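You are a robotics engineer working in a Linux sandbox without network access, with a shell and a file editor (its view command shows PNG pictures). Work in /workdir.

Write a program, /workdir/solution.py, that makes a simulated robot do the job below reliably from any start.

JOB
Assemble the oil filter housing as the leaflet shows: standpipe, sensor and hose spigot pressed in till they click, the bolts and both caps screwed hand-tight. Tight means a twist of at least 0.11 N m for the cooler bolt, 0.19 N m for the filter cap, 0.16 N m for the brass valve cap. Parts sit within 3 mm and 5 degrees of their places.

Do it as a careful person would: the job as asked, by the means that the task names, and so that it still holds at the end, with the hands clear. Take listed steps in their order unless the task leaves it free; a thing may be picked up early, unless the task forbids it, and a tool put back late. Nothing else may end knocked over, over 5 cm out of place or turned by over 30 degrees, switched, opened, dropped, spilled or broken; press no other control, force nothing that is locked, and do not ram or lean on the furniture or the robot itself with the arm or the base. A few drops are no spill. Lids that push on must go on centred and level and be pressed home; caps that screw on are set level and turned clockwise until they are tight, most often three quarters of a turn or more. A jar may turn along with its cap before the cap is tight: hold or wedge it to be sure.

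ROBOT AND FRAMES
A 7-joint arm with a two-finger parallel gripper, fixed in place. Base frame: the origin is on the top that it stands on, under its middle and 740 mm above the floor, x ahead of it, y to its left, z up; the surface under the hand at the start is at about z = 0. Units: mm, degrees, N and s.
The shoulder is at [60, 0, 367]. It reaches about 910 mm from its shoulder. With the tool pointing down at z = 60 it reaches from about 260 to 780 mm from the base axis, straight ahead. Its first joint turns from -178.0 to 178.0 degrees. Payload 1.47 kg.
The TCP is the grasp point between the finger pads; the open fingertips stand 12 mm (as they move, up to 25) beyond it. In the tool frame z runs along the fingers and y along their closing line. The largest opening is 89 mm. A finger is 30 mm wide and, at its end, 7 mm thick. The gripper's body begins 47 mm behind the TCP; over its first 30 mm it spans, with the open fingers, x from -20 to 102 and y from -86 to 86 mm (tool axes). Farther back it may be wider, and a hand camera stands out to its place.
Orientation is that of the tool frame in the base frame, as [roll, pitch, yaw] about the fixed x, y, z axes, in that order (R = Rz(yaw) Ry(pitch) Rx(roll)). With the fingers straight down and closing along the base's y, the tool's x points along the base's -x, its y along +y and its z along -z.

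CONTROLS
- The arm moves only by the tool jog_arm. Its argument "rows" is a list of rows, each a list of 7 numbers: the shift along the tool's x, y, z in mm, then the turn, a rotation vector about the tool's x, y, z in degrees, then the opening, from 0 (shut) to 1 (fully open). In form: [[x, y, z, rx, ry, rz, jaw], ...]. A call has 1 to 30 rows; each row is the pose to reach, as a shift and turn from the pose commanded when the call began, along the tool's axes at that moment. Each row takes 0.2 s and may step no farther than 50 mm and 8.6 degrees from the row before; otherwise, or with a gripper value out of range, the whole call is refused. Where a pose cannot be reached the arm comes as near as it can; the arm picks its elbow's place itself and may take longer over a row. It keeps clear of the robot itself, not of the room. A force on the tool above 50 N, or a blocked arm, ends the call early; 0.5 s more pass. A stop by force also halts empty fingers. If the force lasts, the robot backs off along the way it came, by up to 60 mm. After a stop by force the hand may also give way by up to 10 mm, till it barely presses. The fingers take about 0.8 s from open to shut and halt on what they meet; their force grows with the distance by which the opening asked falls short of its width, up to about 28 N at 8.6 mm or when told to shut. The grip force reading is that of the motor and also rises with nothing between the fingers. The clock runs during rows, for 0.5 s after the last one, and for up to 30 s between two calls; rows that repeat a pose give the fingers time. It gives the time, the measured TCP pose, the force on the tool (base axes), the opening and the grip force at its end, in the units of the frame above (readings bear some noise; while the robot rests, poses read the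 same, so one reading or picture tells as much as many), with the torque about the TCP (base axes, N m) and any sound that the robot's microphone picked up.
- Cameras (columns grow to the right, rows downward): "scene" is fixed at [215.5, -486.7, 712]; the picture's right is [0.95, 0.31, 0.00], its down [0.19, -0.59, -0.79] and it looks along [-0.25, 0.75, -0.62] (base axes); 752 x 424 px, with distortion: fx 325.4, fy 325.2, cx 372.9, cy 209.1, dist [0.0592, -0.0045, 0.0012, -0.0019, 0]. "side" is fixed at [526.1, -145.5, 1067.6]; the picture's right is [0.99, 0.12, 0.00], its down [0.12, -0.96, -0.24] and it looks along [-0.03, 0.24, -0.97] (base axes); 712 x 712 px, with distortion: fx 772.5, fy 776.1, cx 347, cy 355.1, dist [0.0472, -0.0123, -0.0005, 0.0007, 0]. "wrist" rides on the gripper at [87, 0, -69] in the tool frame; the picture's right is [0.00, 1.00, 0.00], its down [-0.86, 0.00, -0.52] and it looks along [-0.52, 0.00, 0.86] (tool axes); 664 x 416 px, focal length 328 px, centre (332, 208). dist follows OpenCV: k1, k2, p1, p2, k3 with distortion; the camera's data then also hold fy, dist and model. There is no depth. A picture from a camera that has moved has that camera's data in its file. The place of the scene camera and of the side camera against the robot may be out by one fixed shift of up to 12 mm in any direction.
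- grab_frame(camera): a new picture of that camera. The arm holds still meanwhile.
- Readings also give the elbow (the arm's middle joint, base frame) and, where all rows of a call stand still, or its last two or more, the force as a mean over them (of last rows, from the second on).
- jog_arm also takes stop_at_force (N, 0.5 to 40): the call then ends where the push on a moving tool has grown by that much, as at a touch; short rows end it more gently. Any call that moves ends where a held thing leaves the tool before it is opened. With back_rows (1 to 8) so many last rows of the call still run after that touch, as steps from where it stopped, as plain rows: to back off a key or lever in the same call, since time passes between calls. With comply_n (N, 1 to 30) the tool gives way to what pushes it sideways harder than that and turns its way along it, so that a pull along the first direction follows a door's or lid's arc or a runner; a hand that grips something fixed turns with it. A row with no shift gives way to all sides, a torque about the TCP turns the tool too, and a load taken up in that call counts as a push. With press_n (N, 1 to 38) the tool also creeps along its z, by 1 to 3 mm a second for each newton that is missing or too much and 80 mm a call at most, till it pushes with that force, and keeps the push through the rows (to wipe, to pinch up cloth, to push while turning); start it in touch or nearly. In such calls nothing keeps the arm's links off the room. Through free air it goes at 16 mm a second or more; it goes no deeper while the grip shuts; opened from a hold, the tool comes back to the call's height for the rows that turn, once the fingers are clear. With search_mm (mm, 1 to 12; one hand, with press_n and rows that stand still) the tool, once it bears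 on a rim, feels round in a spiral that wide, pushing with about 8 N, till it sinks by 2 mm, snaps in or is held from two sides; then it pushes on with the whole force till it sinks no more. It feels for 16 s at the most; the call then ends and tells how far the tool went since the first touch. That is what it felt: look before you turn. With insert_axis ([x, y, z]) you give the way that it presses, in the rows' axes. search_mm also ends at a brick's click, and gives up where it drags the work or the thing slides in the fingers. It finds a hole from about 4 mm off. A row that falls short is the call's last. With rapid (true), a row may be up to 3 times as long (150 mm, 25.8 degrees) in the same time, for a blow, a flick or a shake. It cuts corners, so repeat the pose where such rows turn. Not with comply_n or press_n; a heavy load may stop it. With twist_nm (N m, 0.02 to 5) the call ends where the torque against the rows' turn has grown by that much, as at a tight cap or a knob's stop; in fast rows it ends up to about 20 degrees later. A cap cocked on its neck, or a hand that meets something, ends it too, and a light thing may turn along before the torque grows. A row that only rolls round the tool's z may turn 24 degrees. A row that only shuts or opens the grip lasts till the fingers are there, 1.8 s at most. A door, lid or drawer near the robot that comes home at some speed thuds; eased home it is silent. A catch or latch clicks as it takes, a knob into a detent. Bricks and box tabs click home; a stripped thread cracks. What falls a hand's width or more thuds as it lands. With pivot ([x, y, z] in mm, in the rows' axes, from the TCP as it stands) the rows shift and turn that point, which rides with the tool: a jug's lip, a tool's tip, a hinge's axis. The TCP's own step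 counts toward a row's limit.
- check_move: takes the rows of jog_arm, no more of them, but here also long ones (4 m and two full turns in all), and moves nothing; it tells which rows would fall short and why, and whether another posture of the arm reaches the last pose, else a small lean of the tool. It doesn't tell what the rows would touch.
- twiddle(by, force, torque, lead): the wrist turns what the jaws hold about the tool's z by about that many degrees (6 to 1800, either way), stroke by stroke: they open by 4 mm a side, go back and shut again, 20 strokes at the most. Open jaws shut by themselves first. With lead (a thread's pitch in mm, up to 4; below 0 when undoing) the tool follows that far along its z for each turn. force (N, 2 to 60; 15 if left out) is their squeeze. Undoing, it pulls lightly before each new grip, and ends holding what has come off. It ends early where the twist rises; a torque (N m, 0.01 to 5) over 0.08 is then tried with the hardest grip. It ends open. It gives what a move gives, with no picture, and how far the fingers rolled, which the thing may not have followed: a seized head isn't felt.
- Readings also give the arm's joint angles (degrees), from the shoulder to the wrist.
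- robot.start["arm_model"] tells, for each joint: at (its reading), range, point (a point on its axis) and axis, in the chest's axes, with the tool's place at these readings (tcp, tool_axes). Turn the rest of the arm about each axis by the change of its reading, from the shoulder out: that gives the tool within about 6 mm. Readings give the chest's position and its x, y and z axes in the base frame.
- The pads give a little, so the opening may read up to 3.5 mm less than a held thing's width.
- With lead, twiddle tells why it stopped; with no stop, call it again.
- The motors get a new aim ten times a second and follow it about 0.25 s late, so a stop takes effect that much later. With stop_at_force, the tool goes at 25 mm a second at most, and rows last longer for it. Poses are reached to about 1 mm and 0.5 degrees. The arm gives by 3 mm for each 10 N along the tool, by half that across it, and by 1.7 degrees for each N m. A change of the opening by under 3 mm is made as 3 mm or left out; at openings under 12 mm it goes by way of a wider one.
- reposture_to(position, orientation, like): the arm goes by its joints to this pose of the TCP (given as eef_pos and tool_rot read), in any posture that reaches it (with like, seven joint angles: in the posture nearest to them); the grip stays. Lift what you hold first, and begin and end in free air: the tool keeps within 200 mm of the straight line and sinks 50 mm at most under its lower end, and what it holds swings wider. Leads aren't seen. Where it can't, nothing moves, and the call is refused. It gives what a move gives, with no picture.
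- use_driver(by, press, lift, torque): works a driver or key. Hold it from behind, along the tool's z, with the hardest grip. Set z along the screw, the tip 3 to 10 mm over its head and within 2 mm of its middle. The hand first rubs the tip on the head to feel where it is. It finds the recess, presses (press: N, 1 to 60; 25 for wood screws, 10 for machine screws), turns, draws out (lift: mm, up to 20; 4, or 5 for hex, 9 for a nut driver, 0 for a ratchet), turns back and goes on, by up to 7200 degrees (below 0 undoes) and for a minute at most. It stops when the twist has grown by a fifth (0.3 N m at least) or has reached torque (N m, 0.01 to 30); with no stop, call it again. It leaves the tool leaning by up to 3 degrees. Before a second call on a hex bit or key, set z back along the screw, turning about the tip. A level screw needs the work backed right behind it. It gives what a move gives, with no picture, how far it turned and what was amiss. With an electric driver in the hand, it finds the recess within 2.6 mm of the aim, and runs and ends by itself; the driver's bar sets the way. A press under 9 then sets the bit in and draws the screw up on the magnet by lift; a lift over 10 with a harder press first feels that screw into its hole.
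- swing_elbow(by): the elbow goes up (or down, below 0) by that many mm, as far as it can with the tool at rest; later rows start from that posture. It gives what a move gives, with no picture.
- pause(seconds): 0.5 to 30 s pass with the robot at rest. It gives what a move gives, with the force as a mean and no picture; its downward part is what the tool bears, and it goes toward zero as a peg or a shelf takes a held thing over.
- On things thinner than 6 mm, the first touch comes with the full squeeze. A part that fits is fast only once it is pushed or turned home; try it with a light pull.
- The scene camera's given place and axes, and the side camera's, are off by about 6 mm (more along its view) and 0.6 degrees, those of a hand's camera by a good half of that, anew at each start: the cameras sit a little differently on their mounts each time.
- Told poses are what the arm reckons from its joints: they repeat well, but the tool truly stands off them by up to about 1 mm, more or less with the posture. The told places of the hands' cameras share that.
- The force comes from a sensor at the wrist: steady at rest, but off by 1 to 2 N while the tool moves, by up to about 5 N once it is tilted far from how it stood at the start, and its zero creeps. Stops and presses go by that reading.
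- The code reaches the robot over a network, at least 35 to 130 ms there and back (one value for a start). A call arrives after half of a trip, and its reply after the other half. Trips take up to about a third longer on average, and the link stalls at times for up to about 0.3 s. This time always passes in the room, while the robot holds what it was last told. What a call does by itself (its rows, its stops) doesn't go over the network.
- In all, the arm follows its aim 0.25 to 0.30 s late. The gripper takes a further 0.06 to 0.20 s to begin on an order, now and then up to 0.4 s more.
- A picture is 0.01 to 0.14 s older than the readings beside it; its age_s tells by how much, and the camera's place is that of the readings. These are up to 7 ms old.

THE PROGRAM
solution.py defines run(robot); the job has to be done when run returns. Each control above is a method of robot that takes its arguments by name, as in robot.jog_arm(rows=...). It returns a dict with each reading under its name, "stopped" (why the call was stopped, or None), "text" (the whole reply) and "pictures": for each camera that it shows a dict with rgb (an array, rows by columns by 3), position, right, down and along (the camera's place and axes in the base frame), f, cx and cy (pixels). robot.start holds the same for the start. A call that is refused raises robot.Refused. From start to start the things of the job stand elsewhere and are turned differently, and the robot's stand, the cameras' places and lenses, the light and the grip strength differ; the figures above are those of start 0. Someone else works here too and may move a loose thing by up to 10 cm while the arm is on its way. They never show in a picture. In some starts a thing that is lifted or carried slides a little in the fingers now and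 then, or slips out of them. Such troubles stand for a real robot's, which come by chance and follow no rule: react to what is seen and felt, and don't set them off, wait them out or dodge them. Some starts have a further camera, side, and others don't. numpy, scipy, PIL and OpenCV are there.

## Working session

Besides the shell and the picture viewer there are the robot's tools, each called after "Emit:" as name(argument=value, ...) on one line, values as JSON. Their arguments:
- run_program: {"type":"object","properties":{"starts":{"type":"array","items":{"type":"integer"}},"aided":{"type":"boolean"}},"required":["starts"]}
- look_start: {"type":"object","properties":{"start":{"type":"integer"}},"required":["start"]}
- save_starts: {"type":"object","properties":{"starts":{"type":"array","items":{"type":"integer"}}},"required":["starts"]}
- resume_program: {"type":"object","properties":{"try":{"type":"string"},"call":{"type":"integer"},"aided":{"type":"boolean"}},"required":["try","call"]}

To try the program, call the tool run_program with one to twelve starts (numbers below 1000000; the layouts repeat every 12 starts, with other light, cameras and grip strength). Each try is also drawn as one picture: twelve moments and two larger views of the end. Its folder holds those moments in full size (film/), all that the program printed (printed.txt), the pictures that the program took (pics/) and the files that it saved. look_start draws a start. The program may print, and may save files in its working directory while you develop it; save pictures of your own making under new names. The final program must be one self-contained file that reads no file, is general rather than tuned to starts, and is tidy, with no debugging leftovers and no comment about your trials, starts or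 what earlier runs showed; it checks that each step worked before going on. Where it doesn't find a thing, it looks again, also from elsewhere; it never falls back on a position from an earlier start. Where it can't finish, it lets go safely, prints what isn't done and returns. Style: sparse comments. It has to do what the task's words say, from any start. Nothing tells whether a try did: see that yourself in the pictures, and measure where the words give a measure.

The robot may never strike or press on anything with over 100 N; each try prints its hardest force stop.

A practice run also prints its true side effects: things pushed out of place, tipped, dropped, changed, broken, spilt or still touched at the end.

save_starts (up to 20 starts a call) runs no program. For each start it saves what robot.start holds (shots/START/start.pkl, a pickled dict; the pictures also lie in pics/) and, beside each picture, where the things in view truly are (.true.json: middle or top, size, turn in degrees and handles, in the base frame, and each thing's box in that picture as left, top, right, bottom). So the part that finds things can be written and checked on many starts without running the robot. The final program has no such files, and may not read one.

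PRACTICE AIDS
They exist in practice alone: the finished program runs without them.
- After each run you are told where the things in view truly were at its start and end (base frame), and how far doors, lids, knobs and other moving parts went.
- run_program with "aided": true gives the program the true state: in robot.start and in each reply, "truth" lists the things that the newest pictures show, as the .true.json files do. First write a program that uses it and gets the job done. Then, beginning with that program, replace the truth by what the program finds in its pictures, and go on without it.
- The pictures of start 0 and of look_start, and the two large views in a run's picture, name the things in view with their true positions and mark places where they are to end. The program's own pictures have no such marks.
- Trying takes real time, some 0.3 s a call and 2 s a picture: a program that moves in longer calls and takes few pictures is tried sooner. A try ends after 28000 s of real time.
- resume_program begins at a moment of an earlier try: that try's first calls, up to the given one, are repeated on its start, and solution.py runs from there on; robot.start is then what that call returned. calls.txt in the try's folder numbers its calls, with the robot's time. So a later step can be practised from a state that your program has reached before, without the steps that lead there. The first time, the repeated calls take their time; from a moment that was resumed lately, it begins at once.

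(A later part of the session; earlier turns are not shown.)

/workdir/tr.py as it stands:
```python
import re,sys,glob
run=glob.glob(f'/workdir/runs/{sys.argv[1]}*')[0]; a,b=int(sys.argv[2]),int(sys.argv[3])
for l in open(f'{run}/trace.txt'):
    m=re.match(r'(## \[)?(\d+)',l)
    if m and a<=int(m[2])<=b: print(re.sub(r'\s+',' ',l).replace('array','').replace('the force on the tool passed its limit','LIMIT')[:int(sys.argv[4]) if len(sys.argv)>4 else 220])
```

```bash
cd /workdir && cat x_lab.py | head -50; python3 tr.py 029_start62 254 266 170; cat t_end.py
```

```text
NAMES={'cooler bolt':'bolt','white standpipe':'standpipe','oil pressure sensor':'sensor','filter cap':'filter cap','oil filter':'filter','new oil cooler':'cooler','large orange seal':'orange seal','small green seal':'green seal','valve piston':'piston','valve spring':'spring','brass valve cap':'brass cap','hose spigot':'spigot'}
def tell(job,kind):
    h=job.world.housing
    r=job.arm.robot.grab_frame(camera='side'); COUNT[0]+=1
    say('TRUTH',[(h.local(t['centre']).round(1).tolist(),t.get('tilt'),t.get('yaw'),t.get('foot_top_z')) for t in r.get('truth',[]) if NAMES.get(t['name'])==kind and norm(h.local(t['centre'])[:2]-(-50,-20))<140])
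def extra(arm):
    return ' | '.join(l for l in arm.reply['text'].split('\n') if not l.startswith(("t:", "eef_pos", "tool_rot", "contact_force", "moment", "finger_", "joint", "elbow", "chest","mean","stop","truth")))[:300]
def ramp(job,z_of,most,n=30,step=1.):
    arm=job.arm; p=arm.aim[0]; out=[]
    for i in range(n):
        p=p-UP*step; stop=arm.slide(p,rest=2)
        out.append(f'{z_of():.1f}:{arm.force[2]:.0f}/{norm(arm.force[:2]):.0f}'+(' STOP' if stop else '')+(' '+extra(arm) if extra(arm) else ''))
        if arm.force[2]>most or stop or 'snap' in extra(arm): break
    say('ramp',' '.join(out))
def probe(job,kind,seats=None,force=6,more=0):
    arm,world=job.arm,job.world
    seats=[s for s in seats_of(world,kind) if all(norm((p.pos-s.part.pos)[:2])>5 for p in world.fitted(kind))]
    part,seat=next((p,s) for s in seats for p in world.loose(kind) if job.planner.pick(p,s))
    grip=job.take(part,seat)
    say('grip lean',round(angle(grip.held.axis,-UP)),'held',grip.held.pos)
    move,shift=job.bring(grip,seat)
    shift[2]=0
    arm.slide(move.points[2]+shift-UP*4,move.R)
    say('stop',(arm.slide(move.points[3]+shift-UP*more,step=2,rest=2,stop_at_force=force) or '')[:60],extra(arm))
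    say('insert',kind,'foot',world.housing.local(arm.p+arm.R@grip.held.pos),'F',arm.force,'gap',arm.gap)
    arm.aim=(arm.p,arm.R)
    arm.set_gap(min(OPEN,max(grip.width,GRIPPED[kind][2])+8)); arm.load=None
    arm.slide(move.points[2],step=8); arm.slide(move.points[0])
    p=seat.part.moved(seat.part.pos,seat.part.R); p.fitted=True; world.parts.append(p)
    arm.view(); tell(job,kind)
    return p
def above(job,part,gap,p,yaws=range(0,360,15)):
    arm,world=job.arm,job.world
    best=None; solids=world.solids([part])
    for yaw in yaws:
        R=frame(-UP,heading(yaw))
        if hand_clearance(p,R,hand_balls(gap),solids)<.2: continue
        f=line_posture(np.array([p+UP*60,p]),R,solids,arm.q)
        if f and (best is None or f[1]<best[0]): best=(f[1],R,f[0][0])
    arm.set_gap(gap); arm.go(best[2]); return best[1]
def press(job,part,force,over=8):
    arm=job.arm
    p=part.pos+UP*(part.length+tip_of(0))
    R=above(job,part,0,p); arm.slide(p+UP*over,R); arm.slide(p-UP*5,step=2,stop_at_force=3)
    ramp(job,lambda:arm.p[2]-tip_of(0),force,22)
    arm.slide(p+UP*60); tell(job,part.kind)
def twid(job,part,top,**k):
    arm=job.arm
    R=above(job,part,k.pop('gap'),np.array([*part.pos[:2],top]))
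    arm.view()
254 371.9 w363 jog_arm (([ 0., -0., -0., 0., 0., -0., 0.]), 1) {} p [538.6 114.3 126.4] F [-1.2 0.4 -4.6] M [-0.05, -0.1, -0.04] gap 56.7 27.8 mean force: [-1.19, 0.44, -
255 picture 22 wrist 
256 372.8 w364 jog_arm (([0., 0., 0., 0., 0., 0., 0.]), 1) {} p [538.7 114.3 126.4] F [-1.3 0.3 -4.5] M [-0.04, -0.11, -0.03] gap 56.7 28.4 mean force: [-1.17, 0.41, -4.5
## [256] in hand [-0.1 -0.3 0.5 0. ] [0.93 0.4 ] [0.94 0.4 ] <truth [0.1, -0.3, -0.1] tilt 0> 
257 374.7 w365 jog_arm (([-20.26, 0. , 20.33, 0. , 0. , 0. , 0. ]), 7) {'stop_at_force': 7.0} p [538.7 114.6 97.2] F [-1.3 0.5 -4.4] M [-0.07, -0.1, -0.06] gap 56.7 28.0 
258 377.1 w367 jog_arm (([-11.5 , 0. , 11.55, 0. , 0. , 0. , 0. ]), 12) {'stop_at_force': 5.0} p [538.4 114.5 88.5] F [-1.6 0.4 -2.9] M [-0.03, -0.04, -0.07] gap 56.7 27.
## [258] inserted cooler short 7.0 foot [-0.11 0.44 50.69] [-1.6 0.4 -2.9] 
259 378.3 w368 jog_arm (([ 2.47, -0.28, -1.07, 0.2 , -0.01, 0.1 , 0. ]), 3) {} p [539.6 115.1 91.2] F [-1.3 0.3 -4.6] M [-0.04, -0.12, -0.03] gap 56.7 27.4 
260 379.5 w369 jog_arm (([-6.7 , 0. , 6.72, 0. , 0. , 0. , 0. ]), 9) {'stop_at_force': 4.0} p [539.6 114.3 90. ] F [-2. 0.5 -3.7] M [-0.08, -0.06, -0.09] gap 56.7 27.6 st
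261 380.7 w370 jog_arm (([-1. , -0.5 , -2.4 , -0.27, 0.09, -0.33, 0. ]), 3) {} p [537. 115.3 90.6] F [-1.2 0.4 -4.3] M [-0.05, -0.08, -0.05] gap 56.7 27.3 
262 382.2 w372 jog_arm (([-6.7 , 0. , 6.72, 0. , 0. , 0. , 0. ]), 9) {'stop_at_force': 4.0} p [537.9 114.8 88.6] F [-1.3 -0.2 -3.3] M [-0.02, -0.15, -0.07] gap 56.7 27.7 
263 383.4 w373 jog_arm (([ 2.36, -0.94, -1.03, 0.02, -0.11, -0.12, 0. ]), 3) {} p [538.1 115.9 90.9] F [-1.4 0.2 -4.4] M [-0.04, -0.14, -0.04] gap 56.7 27.7 
264 384.6 w374 jog_arm (([-6.7 , 0. , 6.72, 0. , 0. , 0. , 0. ]), 9) {'stop_at_force': 4.0} p [538.8 115.3 89.7] F [-0.3 -1.5 -3.5] M [-0.09, -0.21, -0.11] gap 56.7 28.1 
265 385.8 w375 jog_arm (([ 0.16, 1.46, -1.67, -0.04, -0.11, 0.24, 0. ]), 3) {} p [536.8 115. 90.8] F [-1.1 0.7 -4.2] M [-0.03, -0.13, -0.04] gap 56.7 28.2 
266 387.1 w376 jog_arm (([-6.7 , 0. , 6.72, 0. , 0. , 0. , 0. ]), 9) {'stop_at_force': 4.0} p [537. 114.2 89.6] F [-1.6 0. -2.8] M [-0.01, -0.08, -0.03] gap 56.7 27.7 sto
import glob,pickle,sys
for run in sorted(glob.glob(f'runs/{sys.argv[1]}*')):
    last={}
    with open(run+'/views.pkl','rb') as f:
        try:
            while True:
                e=pickle.load(f)
                for t in e['truth'] or []:
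                    if 'bolt' not in t['name'] and 'seal' not in t['name']: last[t['name']]=t
        except EOFError: pass
    print(run[-3:],' '.join(f"{k.split()[-1][:5]}:{t['centre'][2]:.0f}/{t.get('tilt')}" for k,t in last.items()))
print(t)
```

```bash
cd /workdir && sed -n '1,175p' src/d_vision.py
```

```text
# ---------------------------------------------------------------- fitting outlines to pictures

class Outline:
    """Points on a thing's edges in its own frame, with the edges' directions and the way out.

    Across each edge the picture map named in looks falls outward; a name with "?" may also rise.
    """

    def __init__(self, points, tangents, outward, looks):
        self.points = np.asarray(points, float)
        self.tangents = np.broadcast_to(tangents, self.points.shape)
        self.outward = np.broadcast_to(outward, self.points.shape)
        self.looks = np.broadcast_to(np.asarray(looks, "U8"), len(self.points))

    def __add__(self, other):
        return Outline(*(np.concatenate([getattr(self, k), getattr(other, k)])
                         for k in ("points", "tangents", "outward", "looks")))

    def __len__(self):
        return len(self.points)

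    def only(self, keep):
        return Outline(self.points[keep], self.tangents[keep], self.outward[keep], self.looks[keep])

    def seen(self, view, pos, R):
        """Pixels and outward normals in the picture."""
        points = self.points @ R.T + pos
        pixels = view.project(points)
        t = unit(view.project(points + self.tangents @ R.T * 0.3) - pixels)
        normals = np.column_stack([t[:, 1], -t[:, 0]])
        out = view.project(points + self.outward @ R.T * 0.3) - pixels
        return pixels, normals * np.where((normals * out).sum(1) < 0, -1, 1)[:, None]


def join(outlines):
    return sum(outlines[1:], outlines[0])


def circle(centre, radius, look, count=24):
    out = ring(count)
    return Outline(np.asarray(centre) + out * radius, np.cross(UP, out), out, look)


def segment(a, b, outward, look, count):
    a, b = np.asarray(a, float), np.asarray(b, float)
    return Outline(a + ((np.arange(count) + 0.5) / count)[:, None] * (b - a), unit(b - a), outward, look)


def rectangle(low, high, z, look, inset=10.0, spacing=8.0):
    (x0, y0), (x1, y1) = low, high
    nx, ny = int((x1 - x0) / spacing), int((y1 - y0) / spacing)
    return join([segment((x0 + inset, y, z), (x1 - inset, y, z), s * EY, look, nx) for y, s in ((y0, -1), (y1, 1))]
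                + [segment((x, y0 + inset, z), (x, y1 - inset, z), s * EX, look, ny) for x, s in ((x0, -1), (x1, 1))])


def steps_across(view, outline, pixels, normals, width):
    """The fall of each point's map over one pixel, at offsets along its normal."""
    offsets = np.linspace(-width, width, 2 * int(np.ceil(width * 3)) + 1)
    falls = np.zeros((len(pixels), len(offsets)))
    for look in set(outline.looks):
        i = outline.looks == look
        at = (pixels[i, None] + offsets[:, None] * normals[i, None]).astype(np.float32)
        half = (0.6 * normals[i, None]).astype(np.float32)
        image = view.map(look.rstrip("?"))
        inner, outer = (map_coordinates(image, np.moveaxis((at + s * half)[..., ::-1], -1, 0), order=1, mode="nearest")
                        for s in (-1, 1))
        falls[i] = np.abs(inner - outer) if look.endswith("?") else inner - outer
    return offsets, falls


def find_edges(view, outline, pos, R, width):
    """The picture's edge next to each point: pixels, normals and weights from 0 to 1."""
    pixels, normals = outline.seen(view, pos, R)
    offsets, falls = steps_across(view, outline, pixels, normals, width)
    j = (falls * (1 - 0.4 * (offsets / width) ** 2)).argmax(1)
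    rows, k = np.arange(len(j)), np.clip(j, 1, len(offsets) - 2)
    near = np.clip(k[:, None] + np.arange(-3, 4), 0, len(offsets) - 1)
    share = np.maximum(falls[rows[:, None], near] - 0.6 * falls[rows, k, None], 0) + 1e-9
    shift = (share * offsets[near]).sum(1) / share.sum(1)
    weight = np.clip((falls[rows, k] - 0.015) / 0.06, 0, 1) * (j == k)
    return pixels + shift[:, None] * normals, normals, weight


def visible(view, outline, pos, R, solids):
    points = outline.points @ R.T + pos
    keep = view.shows(view.project(points))
    if keep.any() and solids:
        keep[keep] = ~hidden(points[keep], view.eye, solids)
    return outline.only(keep)


def fit_outline(views, outline_for, pose_of, spread, widths, solids=()):
    """Fit the numbers x of pose_of(x) so that the outline lies on the pictures' edges.

    x starts at zero, and spread tells how far each number may be off.
    """
    x = np.zeros(len(spread))
    spread = np.asarray(spread, float)
    for width in widths:
        pos, R = pose_of(x)
        marks = []
        for view in views:
            outline = visible(view, outline_for(view, pos, R), pos, R, solids)
            if len(outline):
                marks.append((view, outline.points, *find_edges(view, outline, pos, R, width)))
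        if not marks:
            break

        def misses(x):
            pos, R = pose_of(x)
            return np.concatenate([((v.project(p @ R.T + pos) - e) * n).sum(1) for v, p, e, n, _ in marks])

        weight = np.concatenate([m[4] for m in marks])
        miss = misses(x)
        J = np.column_stack([(misses(x + d) - miss) / 0.01 for d in np.eye(len(x)) * 0.01])
        move = np.zeros(len(x))
        for scale in (width, width / 2, width / 3, width / 4):
            w = weight / (1 + ((miss + J @ move) / max(scale, 0.5)) ** 2) / max(width / 2, 1.0) ** 2
            move = -np.linalg.solve(J.T @ (J * w[:, None]) + np.diag(spread ** -2), J.T @ (w * miss) + x / spread ** 2)
        x = x + move
    return x


def support(view, outline, pos, R, solids=(), width=1.0, full=0.08):
    """How well the picture bears out the visible outline, from 0 to 1, and the share that is visible."""
    shown = visible(view, outline, pos, R, solids)
    if len(shown) < 6:
        return 0.0, 0.0
    _, falls = steps_across(view, shown, *shown.seen(view, pos, R), width)
    return float(np.clip(falls.max(1) / full, 0, 1).mean()), len(shown) / len(outline)


def level_pose(pos, R):
    """pose_of for a shift and a turn about the vertical."""
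    return lambda x: (pos + x[:3], turn(UP * x[3]) @ R)


def best_shift(view, outline, pos, R, reach, solids=()):
    """The level shift within reach that lays the outline best on the picture's edges."""
    outline = visible(view, outline, pos, R, solids)
    if len(outline) < 6:
        return np.zeros(3)
    step = max(0.8, reach / 12)
    shifts = level_grid((-reach, -reach), (reach + 0.1, reach + 0.1), step, 0).reshape(-1, 3)
    _, normals = outline.seen(view, pos, R)
    pixels = view.project((outline.points @ R.T + pos)[None] + shifts[:, None])
    half = normals * max(1.0, step * view.focal[0] / norm(pos - view.eye))
    total = np.zeros(len(shifts))
    for look in set(outline.looks):
        i = outline.looks == look
        image = view.map(look.rstrip("?"))
        inner, outer = (cv2.remap(image, (pixels[:, i] + s * half[i]).astype(np.float32), None, cv2.INTER_LINEAR,
                                  borderMode=cv2.BORDER_REPLICATE) for s in (-1, 1))
        total += np.tanh((np.abs(inner - outer) if look.endswith("?") else inner - outer) / 0.2).sum(1)
    return shifts[total.argmax()]


# ---------------------------------------------------------------- housing, rack and leaflet

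def spots(view, look, grid, radius, full=0.15):
    """How much each point of a level grid looks like a spot of that size."""
    size = radius / (grid[0, 1, 0] - grid[0, 0, 0])
    image, seen = view.flatten(view.map(look), grid)
    return np.clip((blur(image, size * 0.6) - blur(image, size * 2)) / full, -0.5, 1) * seen


def find_pattern(marks, grid, yaws):
    """The place at which the maps are highest at their points, and its score."""
    step = grid[0, 1, 0] - grid[0, 0, 0]
    pad, (h, w) = int(280 / step), grid.shape[:2]
    marks = [(np.pad(image, pad), np.array(points, float)[:, :2]) for image, points in marks]
    best = (-1e9, None)
    for yaw in yaws:
```

```bash
cd /workdir && for f in runs/029_*/trace.txt; do echo ${f:5:11} $(grep '^##' $f | grep -A12 'inserted piston\|inserted spring' | grep 'inserted piston\|inserted spring\|searched\|FITTED pis\|FITTED spr\|straightened' | sed 's/## \[[0-9]*\]//; s/foot.*//; s/> t.*//; s/searched \(\S*\).*/searched \1/'); done; grep -h 'FITTED .* seal' runs/029_*/trace.txt | grep -o 'tilt [0-9]*' | sort | uniq -c; grep -h -A12 'inserted .* seal' runs/029_*/trace.txt | grep -o 'top .*' | sort -k2 -n | tr '\n' ' '
```

```text
029_start60 inserted piston short 3.7 straightened [8.0, 8.0] FITTED piston <truth [-0.9, 0.5, 0.0] tilt 1 inserted spring short 0.2 straightened [11.9, 11.9] FITTED spring <truth [-0.5, 0.5, 0.5] tilt 1
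029_start61 inserted piston short 4.5 straightened [8.0, 8.0] FITTED piston <truth [-0.2, -0.9, 0.0] tilt 2 inserted spring short 8.2 searched -5.3 straightened [13.2, 13.2] FITTED spring <truth [0.3, -0.3, 0.5] tilt 1
029_start62 inserted piston short 4.1 straightened [8.0, 8.0] FITTED piston <truth [0.9, -0.4, 0.0] tilt 2 inserted spring short 5.1 searched 2.1 straightened [13.2, 13.2] FITTED spring <truth [0.0, 0.2, 0.5] tilt 3
029_start63 inserted piston short 7.6 searched -5.5 straightened [8.0, 8.0] FITTED piston <truth [0.4, 1.0, 0.0] tilt 1 inserted spring short 0.1 straightened [12.8, 12.8] FITTED spring <truth [0.0, 0.9, 0.5] tilt 1
029_start64 inserted piston short 6.3 straightened [8.0, 8.0] FITTED piston <truth [-0.3, -0.1, 0.0] tilt 0 inserted spring short 8.4 searched -7.2 straightened [12.4, 12.4] FITTED spring <truth [-0.2, -0.8, 0.5] tilt 0
029_start65 inserted piston short 1.8 straightened [8.2, 8.2] FITTED piston <truth [-0.5, 0.4, 0.0] tilt 1 inserted spring short 0.3 straightened [12.2, 12.2] FITTED spring <truth [-0.6, 0.2, 0.5] tilt 1
029_start66 inserted piston short 3.2 straightened [8.0, 8.0] FITTED piston <truth [-0.3, 0.1, 0.0] tilt 1 inserted spring short 4.1 searched -7.5 straightened [12.8, 12.5] FITTED spring <truth [-0.2, -0.2, 0.5] tilt 1
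029_start67 inserted piston short 3.1 straightened [8.0, 8.0] FITTED piston <truth [-0.4, 0.5, 0.0] tilt 0 inserted spring short 4.7 searched 1.6 straightened [12.4, 12.4] FITTED spring <truth [0.0, 0.3, 0.5] tilt 2
029_start68
029_start69 inserted piston short 2.2 straightened [8.2, 8.2] FITTED piston <truth [-0.1, 0.1, 0.0] tilt 1 inserted spring short 7.7 searched -3.4 straightened [12.9, 12.2] FITTED spring <truth [0.3, 0.4, 0.5] tilt 3
029_start70 inserted piston short 3.4 straightened [7.9, 7.9] FITTED piston <truth [-0.1, 0.9, 0.0] tilt 1 inserted spring short 0.4 straightened [13.2, 13.2] FITTED spring <truth [0.0, 0.3, 0.5] tilt 0
029_start71 inserted piston short 2.0 straightened [7.9, 7.9] FITTED piston <truth [-0.7, 0.3, 0.0] tilt 1 inserted spring short 7.8 searched -3.5 straightened [13.3, 13.3] FITTED spring <truth [-0.9, -0.9, 0.5] tilt 3
     40 tilt 0
      1 tilt 17
      1 tilt 4
      2 tilt 6
      1 tilt 7
top 2.5 top 2.7 top 2.9 top 3.0 top 3.0 top 3.0 top 3.1 top 3.3 top 3.5 top 3.6 top 3.6 top 3.7 top 3.8 top 3.8 top 3.8 top 4.0 top 4.1 top 4.2 top 4.2 top 4.3 top 4.3 top 4.3 top 4.4 top 4.4 top 4.4 top 4.4 top 4.5 top 4.5 top 4.6 top 4.6 top 4.7 top 4.7 top 4.7 top 4.8 top 4.8 top 4.8 top 4.8 top 5.0 top 5.0 top 5.1 top 5.1 top 5.2 top 5.2 top 5.3 top 5.3 top 10.2 
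```

```bash
cd /workdir && for f in runs/02[5-9]_*/trace.txt; do grep -n 'TROUBLE.*slipped' $f | while IFS=: read n rest; do echo "${f:5:11} $rest"; head -n $n $f | grep -v '^##' | tail -2 | sed 's/ M \[[^]]*\]//' | cut -c1-170; tail -n +$n $f | grep -m1 '## .* found' ; done; done
```

```text
025_start42 ## [60] TROUBLE orange seal the orange seal slipped out of the fingers
59 107.8 jog_arm (array([  0. ,  -0. , -25. ,   0. ,   0. ,   0. ,   0.2]), 1) {} p [ 469.4 -260.9  112.8] F [ 0.1  0.1 -0.2] gap 18.9 2.2  
60 110.3 repostu dev 2 {} p [381.  -76.7 116.5] F [ 0.  -0.1  0.1] gap 17.9 0.1 the held thing left the tool; the commanded pose is now the measured one 
## [67] found orange seal 0.91 2 [385.95 -85.27  50.7 ] <truth [0.0, -0.7, 0.3] tilt 0>
025_start42 ## [500] TROUBLE bolt the bolt slipped out of the fingers
499 742.5 jog_arm (array([-1.66, -0.  , -7.83,  0.  ,  0.  ,  0.  ,  0.  ]), 2) {} p [355.5 -60.8  93.2] F [  4.5  -1.5 -17.6] gap 12.8 28.1  
500 743.4 jog_arm (array([ -3.85,  -0.  , -18.1 ,   0.  ,   0.  ,   0.  ,   0.  ]), 2) {} p [355.8 -60.  116.6] F [-0.1  0.2  0.4] gap 0.0 20.2 stopped in row 2: the held
## [518] found bolt 0.67 2 [ 398.26 -160.12   58.7 ] <truth [-47.3, 102.1, -0.7] tilt 0>
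025_start42 ## [721] TROUBLE bolt the bolt slipped out of the fingers
   DEVIATED 721 from [ -4.2   9.3  -0.6 118.3   3.6  40.4 -13.6] like [-47.18  17.95  23.97 127.14  15.56  54.82 -55.67] got [ -4.2   9.3  -0.6 118.3   3.7  40.4 -13.6]
721 1161.1 repostu dev 43 {} p [602.1 -39.  274.7] F [-0.1  0.6  0.3] gap 0.0 22.9 the held thing left the tool; the commanded pose is now the measured one heard: thud
## [729] found bolt 0.88 2 [607.68 -67.73   9.68] <truth [0.3, -0.3, -0.7] tilt 102>
028_start49 ## [395] TROUBLE bolt the bolt slipped out of the fingers
394 902.3 w971 jog_arm (array([-0.8 , -0.  , -7.96,  0.  ,  0.  ,  0.  ,  0.  ]), 2) {} p [  63.2 -500.9   35.1] F [ 0.2  0.3 -0.1] gap 15.0 27.8  
395 903.7 w972 jog_arm (array([ -3.79,  -0.01, -37.8 ,   0.  ,   0.  ,   0.  ,   0.  ]), 3) {} p [  64.  -500.9   73.4] F [0.2 0.  0.4] gap 0.0 22.7 stopped in row 3: the
## [402] found bolt 0.95 2 [ -10.76 -427.35    7.52] <truth [0.8, 0.4, -0.5] tilt 75>
028_start59 ## [105] TROUBLE orange seal the orange seal slipped out of the fingers
104 200.7 w377 jog_arm (array([ -0.  ,   0.  , -25.  ,   0.  ,   0.  ,   0.  ,   0.16]), 1) {} p [627.7  79.8 113.6] F [-0.3  0.   0.2] gap 17.2 7.7  
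105 203.0 w380 repostu dev 3 {} p [479.8 212.8 117.8] F [-0.4  0.4 -0.1] gap 13.9 0.1 the held thing left the tool; the commanded pose is now the measured one 
## [108] found orange seal 0.94 1 [502.13 246.59  54.2 ] <truth [-0.1, 0.4, 0.8] tilt 90>
029_start64 ## [823] TROUBLE spigot the spigot slipped out of the fingers
   DEVIATED 823 from [ -5.7  39.9   7.1  97.7  16.   83.8 -73.4] like [ -11.05   66.26   12.41   70.29   34.94  105.5  -145.41] got [ -6.9  41.5   9.   97.9  21.3  80.9 -
823 1976.3 w1440 repostu dev 47 {} p [487.4 109.  127.3] F [ 0.9 -1.  -1.3] gap 0.0 22.8 the held thing left the tool; the commanded pose is now the measured one 
## [826] found spigot 0.89 1 [494.31 115.11  11.86] 
029_start67 ## [459] TROUBLE bolt the bolt slipped out of the fingers
458 1024.4 w835 jog_arm (array([  4.54,  -0.94, -37.58,   0.  ,   0.  ,   0.  ,   0.  ]), 2) {} p [518.9 177.4 114.2] F [-0.2  0.1 -0.3] gap 16.8 27.6  
459 1027.1 w838 repostu dev 2 {} p [526.  -37.6 113.9] F [-0.2 -1.8  0.8] gap 0.0 22.6 the held thing left the tool; the commanded pose is now the measured one 
## [560] found bolt 0.86 2 [531.35 119.93   8.2 ] <truth [-0.3, 0.1, 0.8] tilt 90>
029_start68 ## [149] TROUBLE orange seal the orange seal slipped out of the fingers
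148 305.4 w386 jog_arm (array([ -0.  ,   0.  , -25.  ,   0.  ,   0.  ,   0.  ,   0.16]), 1) {} p [226.4 434.8 113. ] F [0.  0.3 0. ] gap 16.4 9.7  
149 306.9 w387 repostu dev 8 {} p [ 62.6 366.2 117.9] F [-0.8 -0.2 -0.6] gap 13.6 0.0 the held thing left the tool; the commanded pose is now the measured one 
## [152] found orange seal 0.88 1 [ 86.54 391.48  50.7 ] <truth [-0.5, 0.5, 0.3] tilt 57>
029_start69 ## [924] TROUBLE brass cap the brass cap slipped out of the fingers
923 2053.4 w1558 jog_arm (array([ 0., -0., -8.,  0.,  0.,  0.,  0.]), 2) {} p [674.4 352.1  72.9] F [-0.8  0.9 -0.2] gap 25.2 28.0  
924 2054.7 w1559 jog_arm (array([  0.01,  -0.01, -25.  ,   0.  ,   0.  ,   0.  ,   0.  ]), 2) {} p [674.4 352.4  97.4] F [-0.3  1.4  0.4] gap 0.0 19.3 stopped in row 2: t
## [932] found brass cap 0.77 2 [676.63 349.56  48.  ] <truth [0.4, 0.4, 0.0] tilt 0>
029_start69 ## [1027] TROUBLE filter cap the filter cap slipped out of the fingers
1026 2320.2 w1725 jog_arm (array([-0.9 , -0.6 , -7.93,  0.  ,  0.  ,  0.  ,  0.  ]), 2) {} p [254.6 369.6  43.8] F [-0.4  1.1 -1. ] gap 58.5 27.5  
1027 2322.2 w1726 jog_arm (array([ -4.28,  -2.84, -37.67,   0.  ,   0.  ,   0.  ,   0.  ]), 3) {} p [255.9 370.9  85.3] F [-0.3  1.1  2.2] gap 0.0 21.7 stopped in row 3: 
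## [1035] found filter cap 0.84 3 [248.96 383.93  30.66] <truth [0.0, 0.1, 0.3] tilt 95>
```

```bash
cd /workdir && python3 tr.py 029_start68 277 288 190; grep -n 'left the tool' runs/029_start68/trace.txt | cut -c1-200
```

```text
277 492.1 w508 jog_arm (([-0.17, 0.26, 1.3 , 0. , 0. , 0. , 0. ]), 3) {} p [ 57.8 419.2 76.3] F [ 0. -3.4 30. ] M [-0.08, 0.04, 0.01] gap 8.7 28.0 mean force: [-0.06, -3.35, 30.01] 
## [277] bear 54.3:6/1 54.3:11/3 54.3:15/4 54.2:19/4 54.1:20/4 54.1:23/5 54.0:24/4 53.9:25/3 51.5:22/0 51.5:25/1 51.5:30/3 
278 494.6 w511 jog_arm (([0. , 0. , 0. , 0. , 0. , 0. , 0.33]), 3) {} p [ 57.9 417.6 76.1] F [0.1 0.1 0.4] M [-0.01, 0.05, 0.01] gap 29.4 0.0 mean force: [0.1, 0.22, 0.55] 
279 495.9 w511 jog_arm (([ 0.22, -0.2 , -10.67, 0. , 0. , 0. , 0.33]), 3) {} p [ 57.2 413.3 73. ] F [0.2 0. 0.4] M [-0.01, 0.06, 0.0] gap 29.4 0.2 
280 497.5 w513 jog_arm (([0., 0., 0., 0., 0., 0., 0.]), 3) {} p [ 56.6 414.6 74.2] F [-1. 2.4 2.7] M [0.05, 0.07, 0.01] gap 8.7 27.8 mean force: [-0.7, 1.81, 1.97] 
281 499.2 w516 jog_arm (([ 2.77, -5.4 , 0.24, 0. , 0. , 0. , 0. ]), 8) {'stop_at_force': 3.0} p [ 56.5 414.9 73.7] F [-2.2 1.3 0.9] M [0.0, 0.12, 0.01] gap 8.7 27.6 stopped in row 5: the for
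## [281] top -2.6 
282 500.2 w518 jog_arm (([ 0. , -0.03, -6.21, 0. , 0. , 0. , 0. ]), 2) {} p [ 58.2 414.9 78.9] F [0.1 0.2 0.4] M [-0.02, 0.04, 0.0] gap 8.7 28.3 
283 501.3 w520 jog_arm (([ 0. , -0.1, -20. , 0. , 0. , 0. , 0. ]), 2) {} p [ 57.6 414. 99.3] F [0.2 0.3 0.4] M [-0.04, 0.05, 0.01] gap 8.7 27.6 
284 502.4 w521 jog_arm (([ 0. , -0.16, -30. , 0. , 0. , 0. , 0. ]), 2) {} p [ 58.3 414.6 129.4] F [0.2 0.2 0.4] M [-0.02, 0.05, 0.01] gap 8.7 27.7 
## [284] TROUBLE orange seal the part did not go home 
285 504.5 w525 repostu dev 2 {} p [ 61.6 417.8 174. ] F [0.2 0.3 0.5] M [-0.03, 0.05, 0.0] gap 8.7 27.6 
286 picture 51 wrist 
287 506.8 w530 repostu dev 1 {} p [ 42.7 438.9 171.4] F [ 0.7 -0.1 0.6] M [0.02, 0.14, 0.0] gap 8.7 28.2 
288 picture 52 wrist 
## [288] inspected orange seal 0.09 [ 0.83 -0.54 -0. ] rise 90 <truth [-17.8, -73.8, -3.0] tilt 0> 
191:149 306.9 w387 repostu dev 8 {} p [ 62.6 366.2 117.9] F [-0.8 -0.2 -0.6] M [-0.01, -0.04, -0.01] gap 13.6 0.0 the held thing left the tool; the commanded pose is now the measured one 
320:250 454.3 w478 jog_arm (array([0.  , 0.  , 0.  , 0.  , 0.  , 0.  , 0.16]), 3) {} p [ 57.9 418.8  70. ] F [ 0.  -0.4  1.5] M [-0.03, 0.02, 0.01] gap 13.9 1.4 stopped in row 3: the held thing left t
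1306:1118 1831.4 w2242 repostu dev 4 {} p [-413.7   35.4  514. ] F [-1.6 -0.7  0.3] M [0.08, -0.2, -0.15] gap 0.0 22.4 the held thing left the tool; the commanded pose is now the measured one heard: t
```

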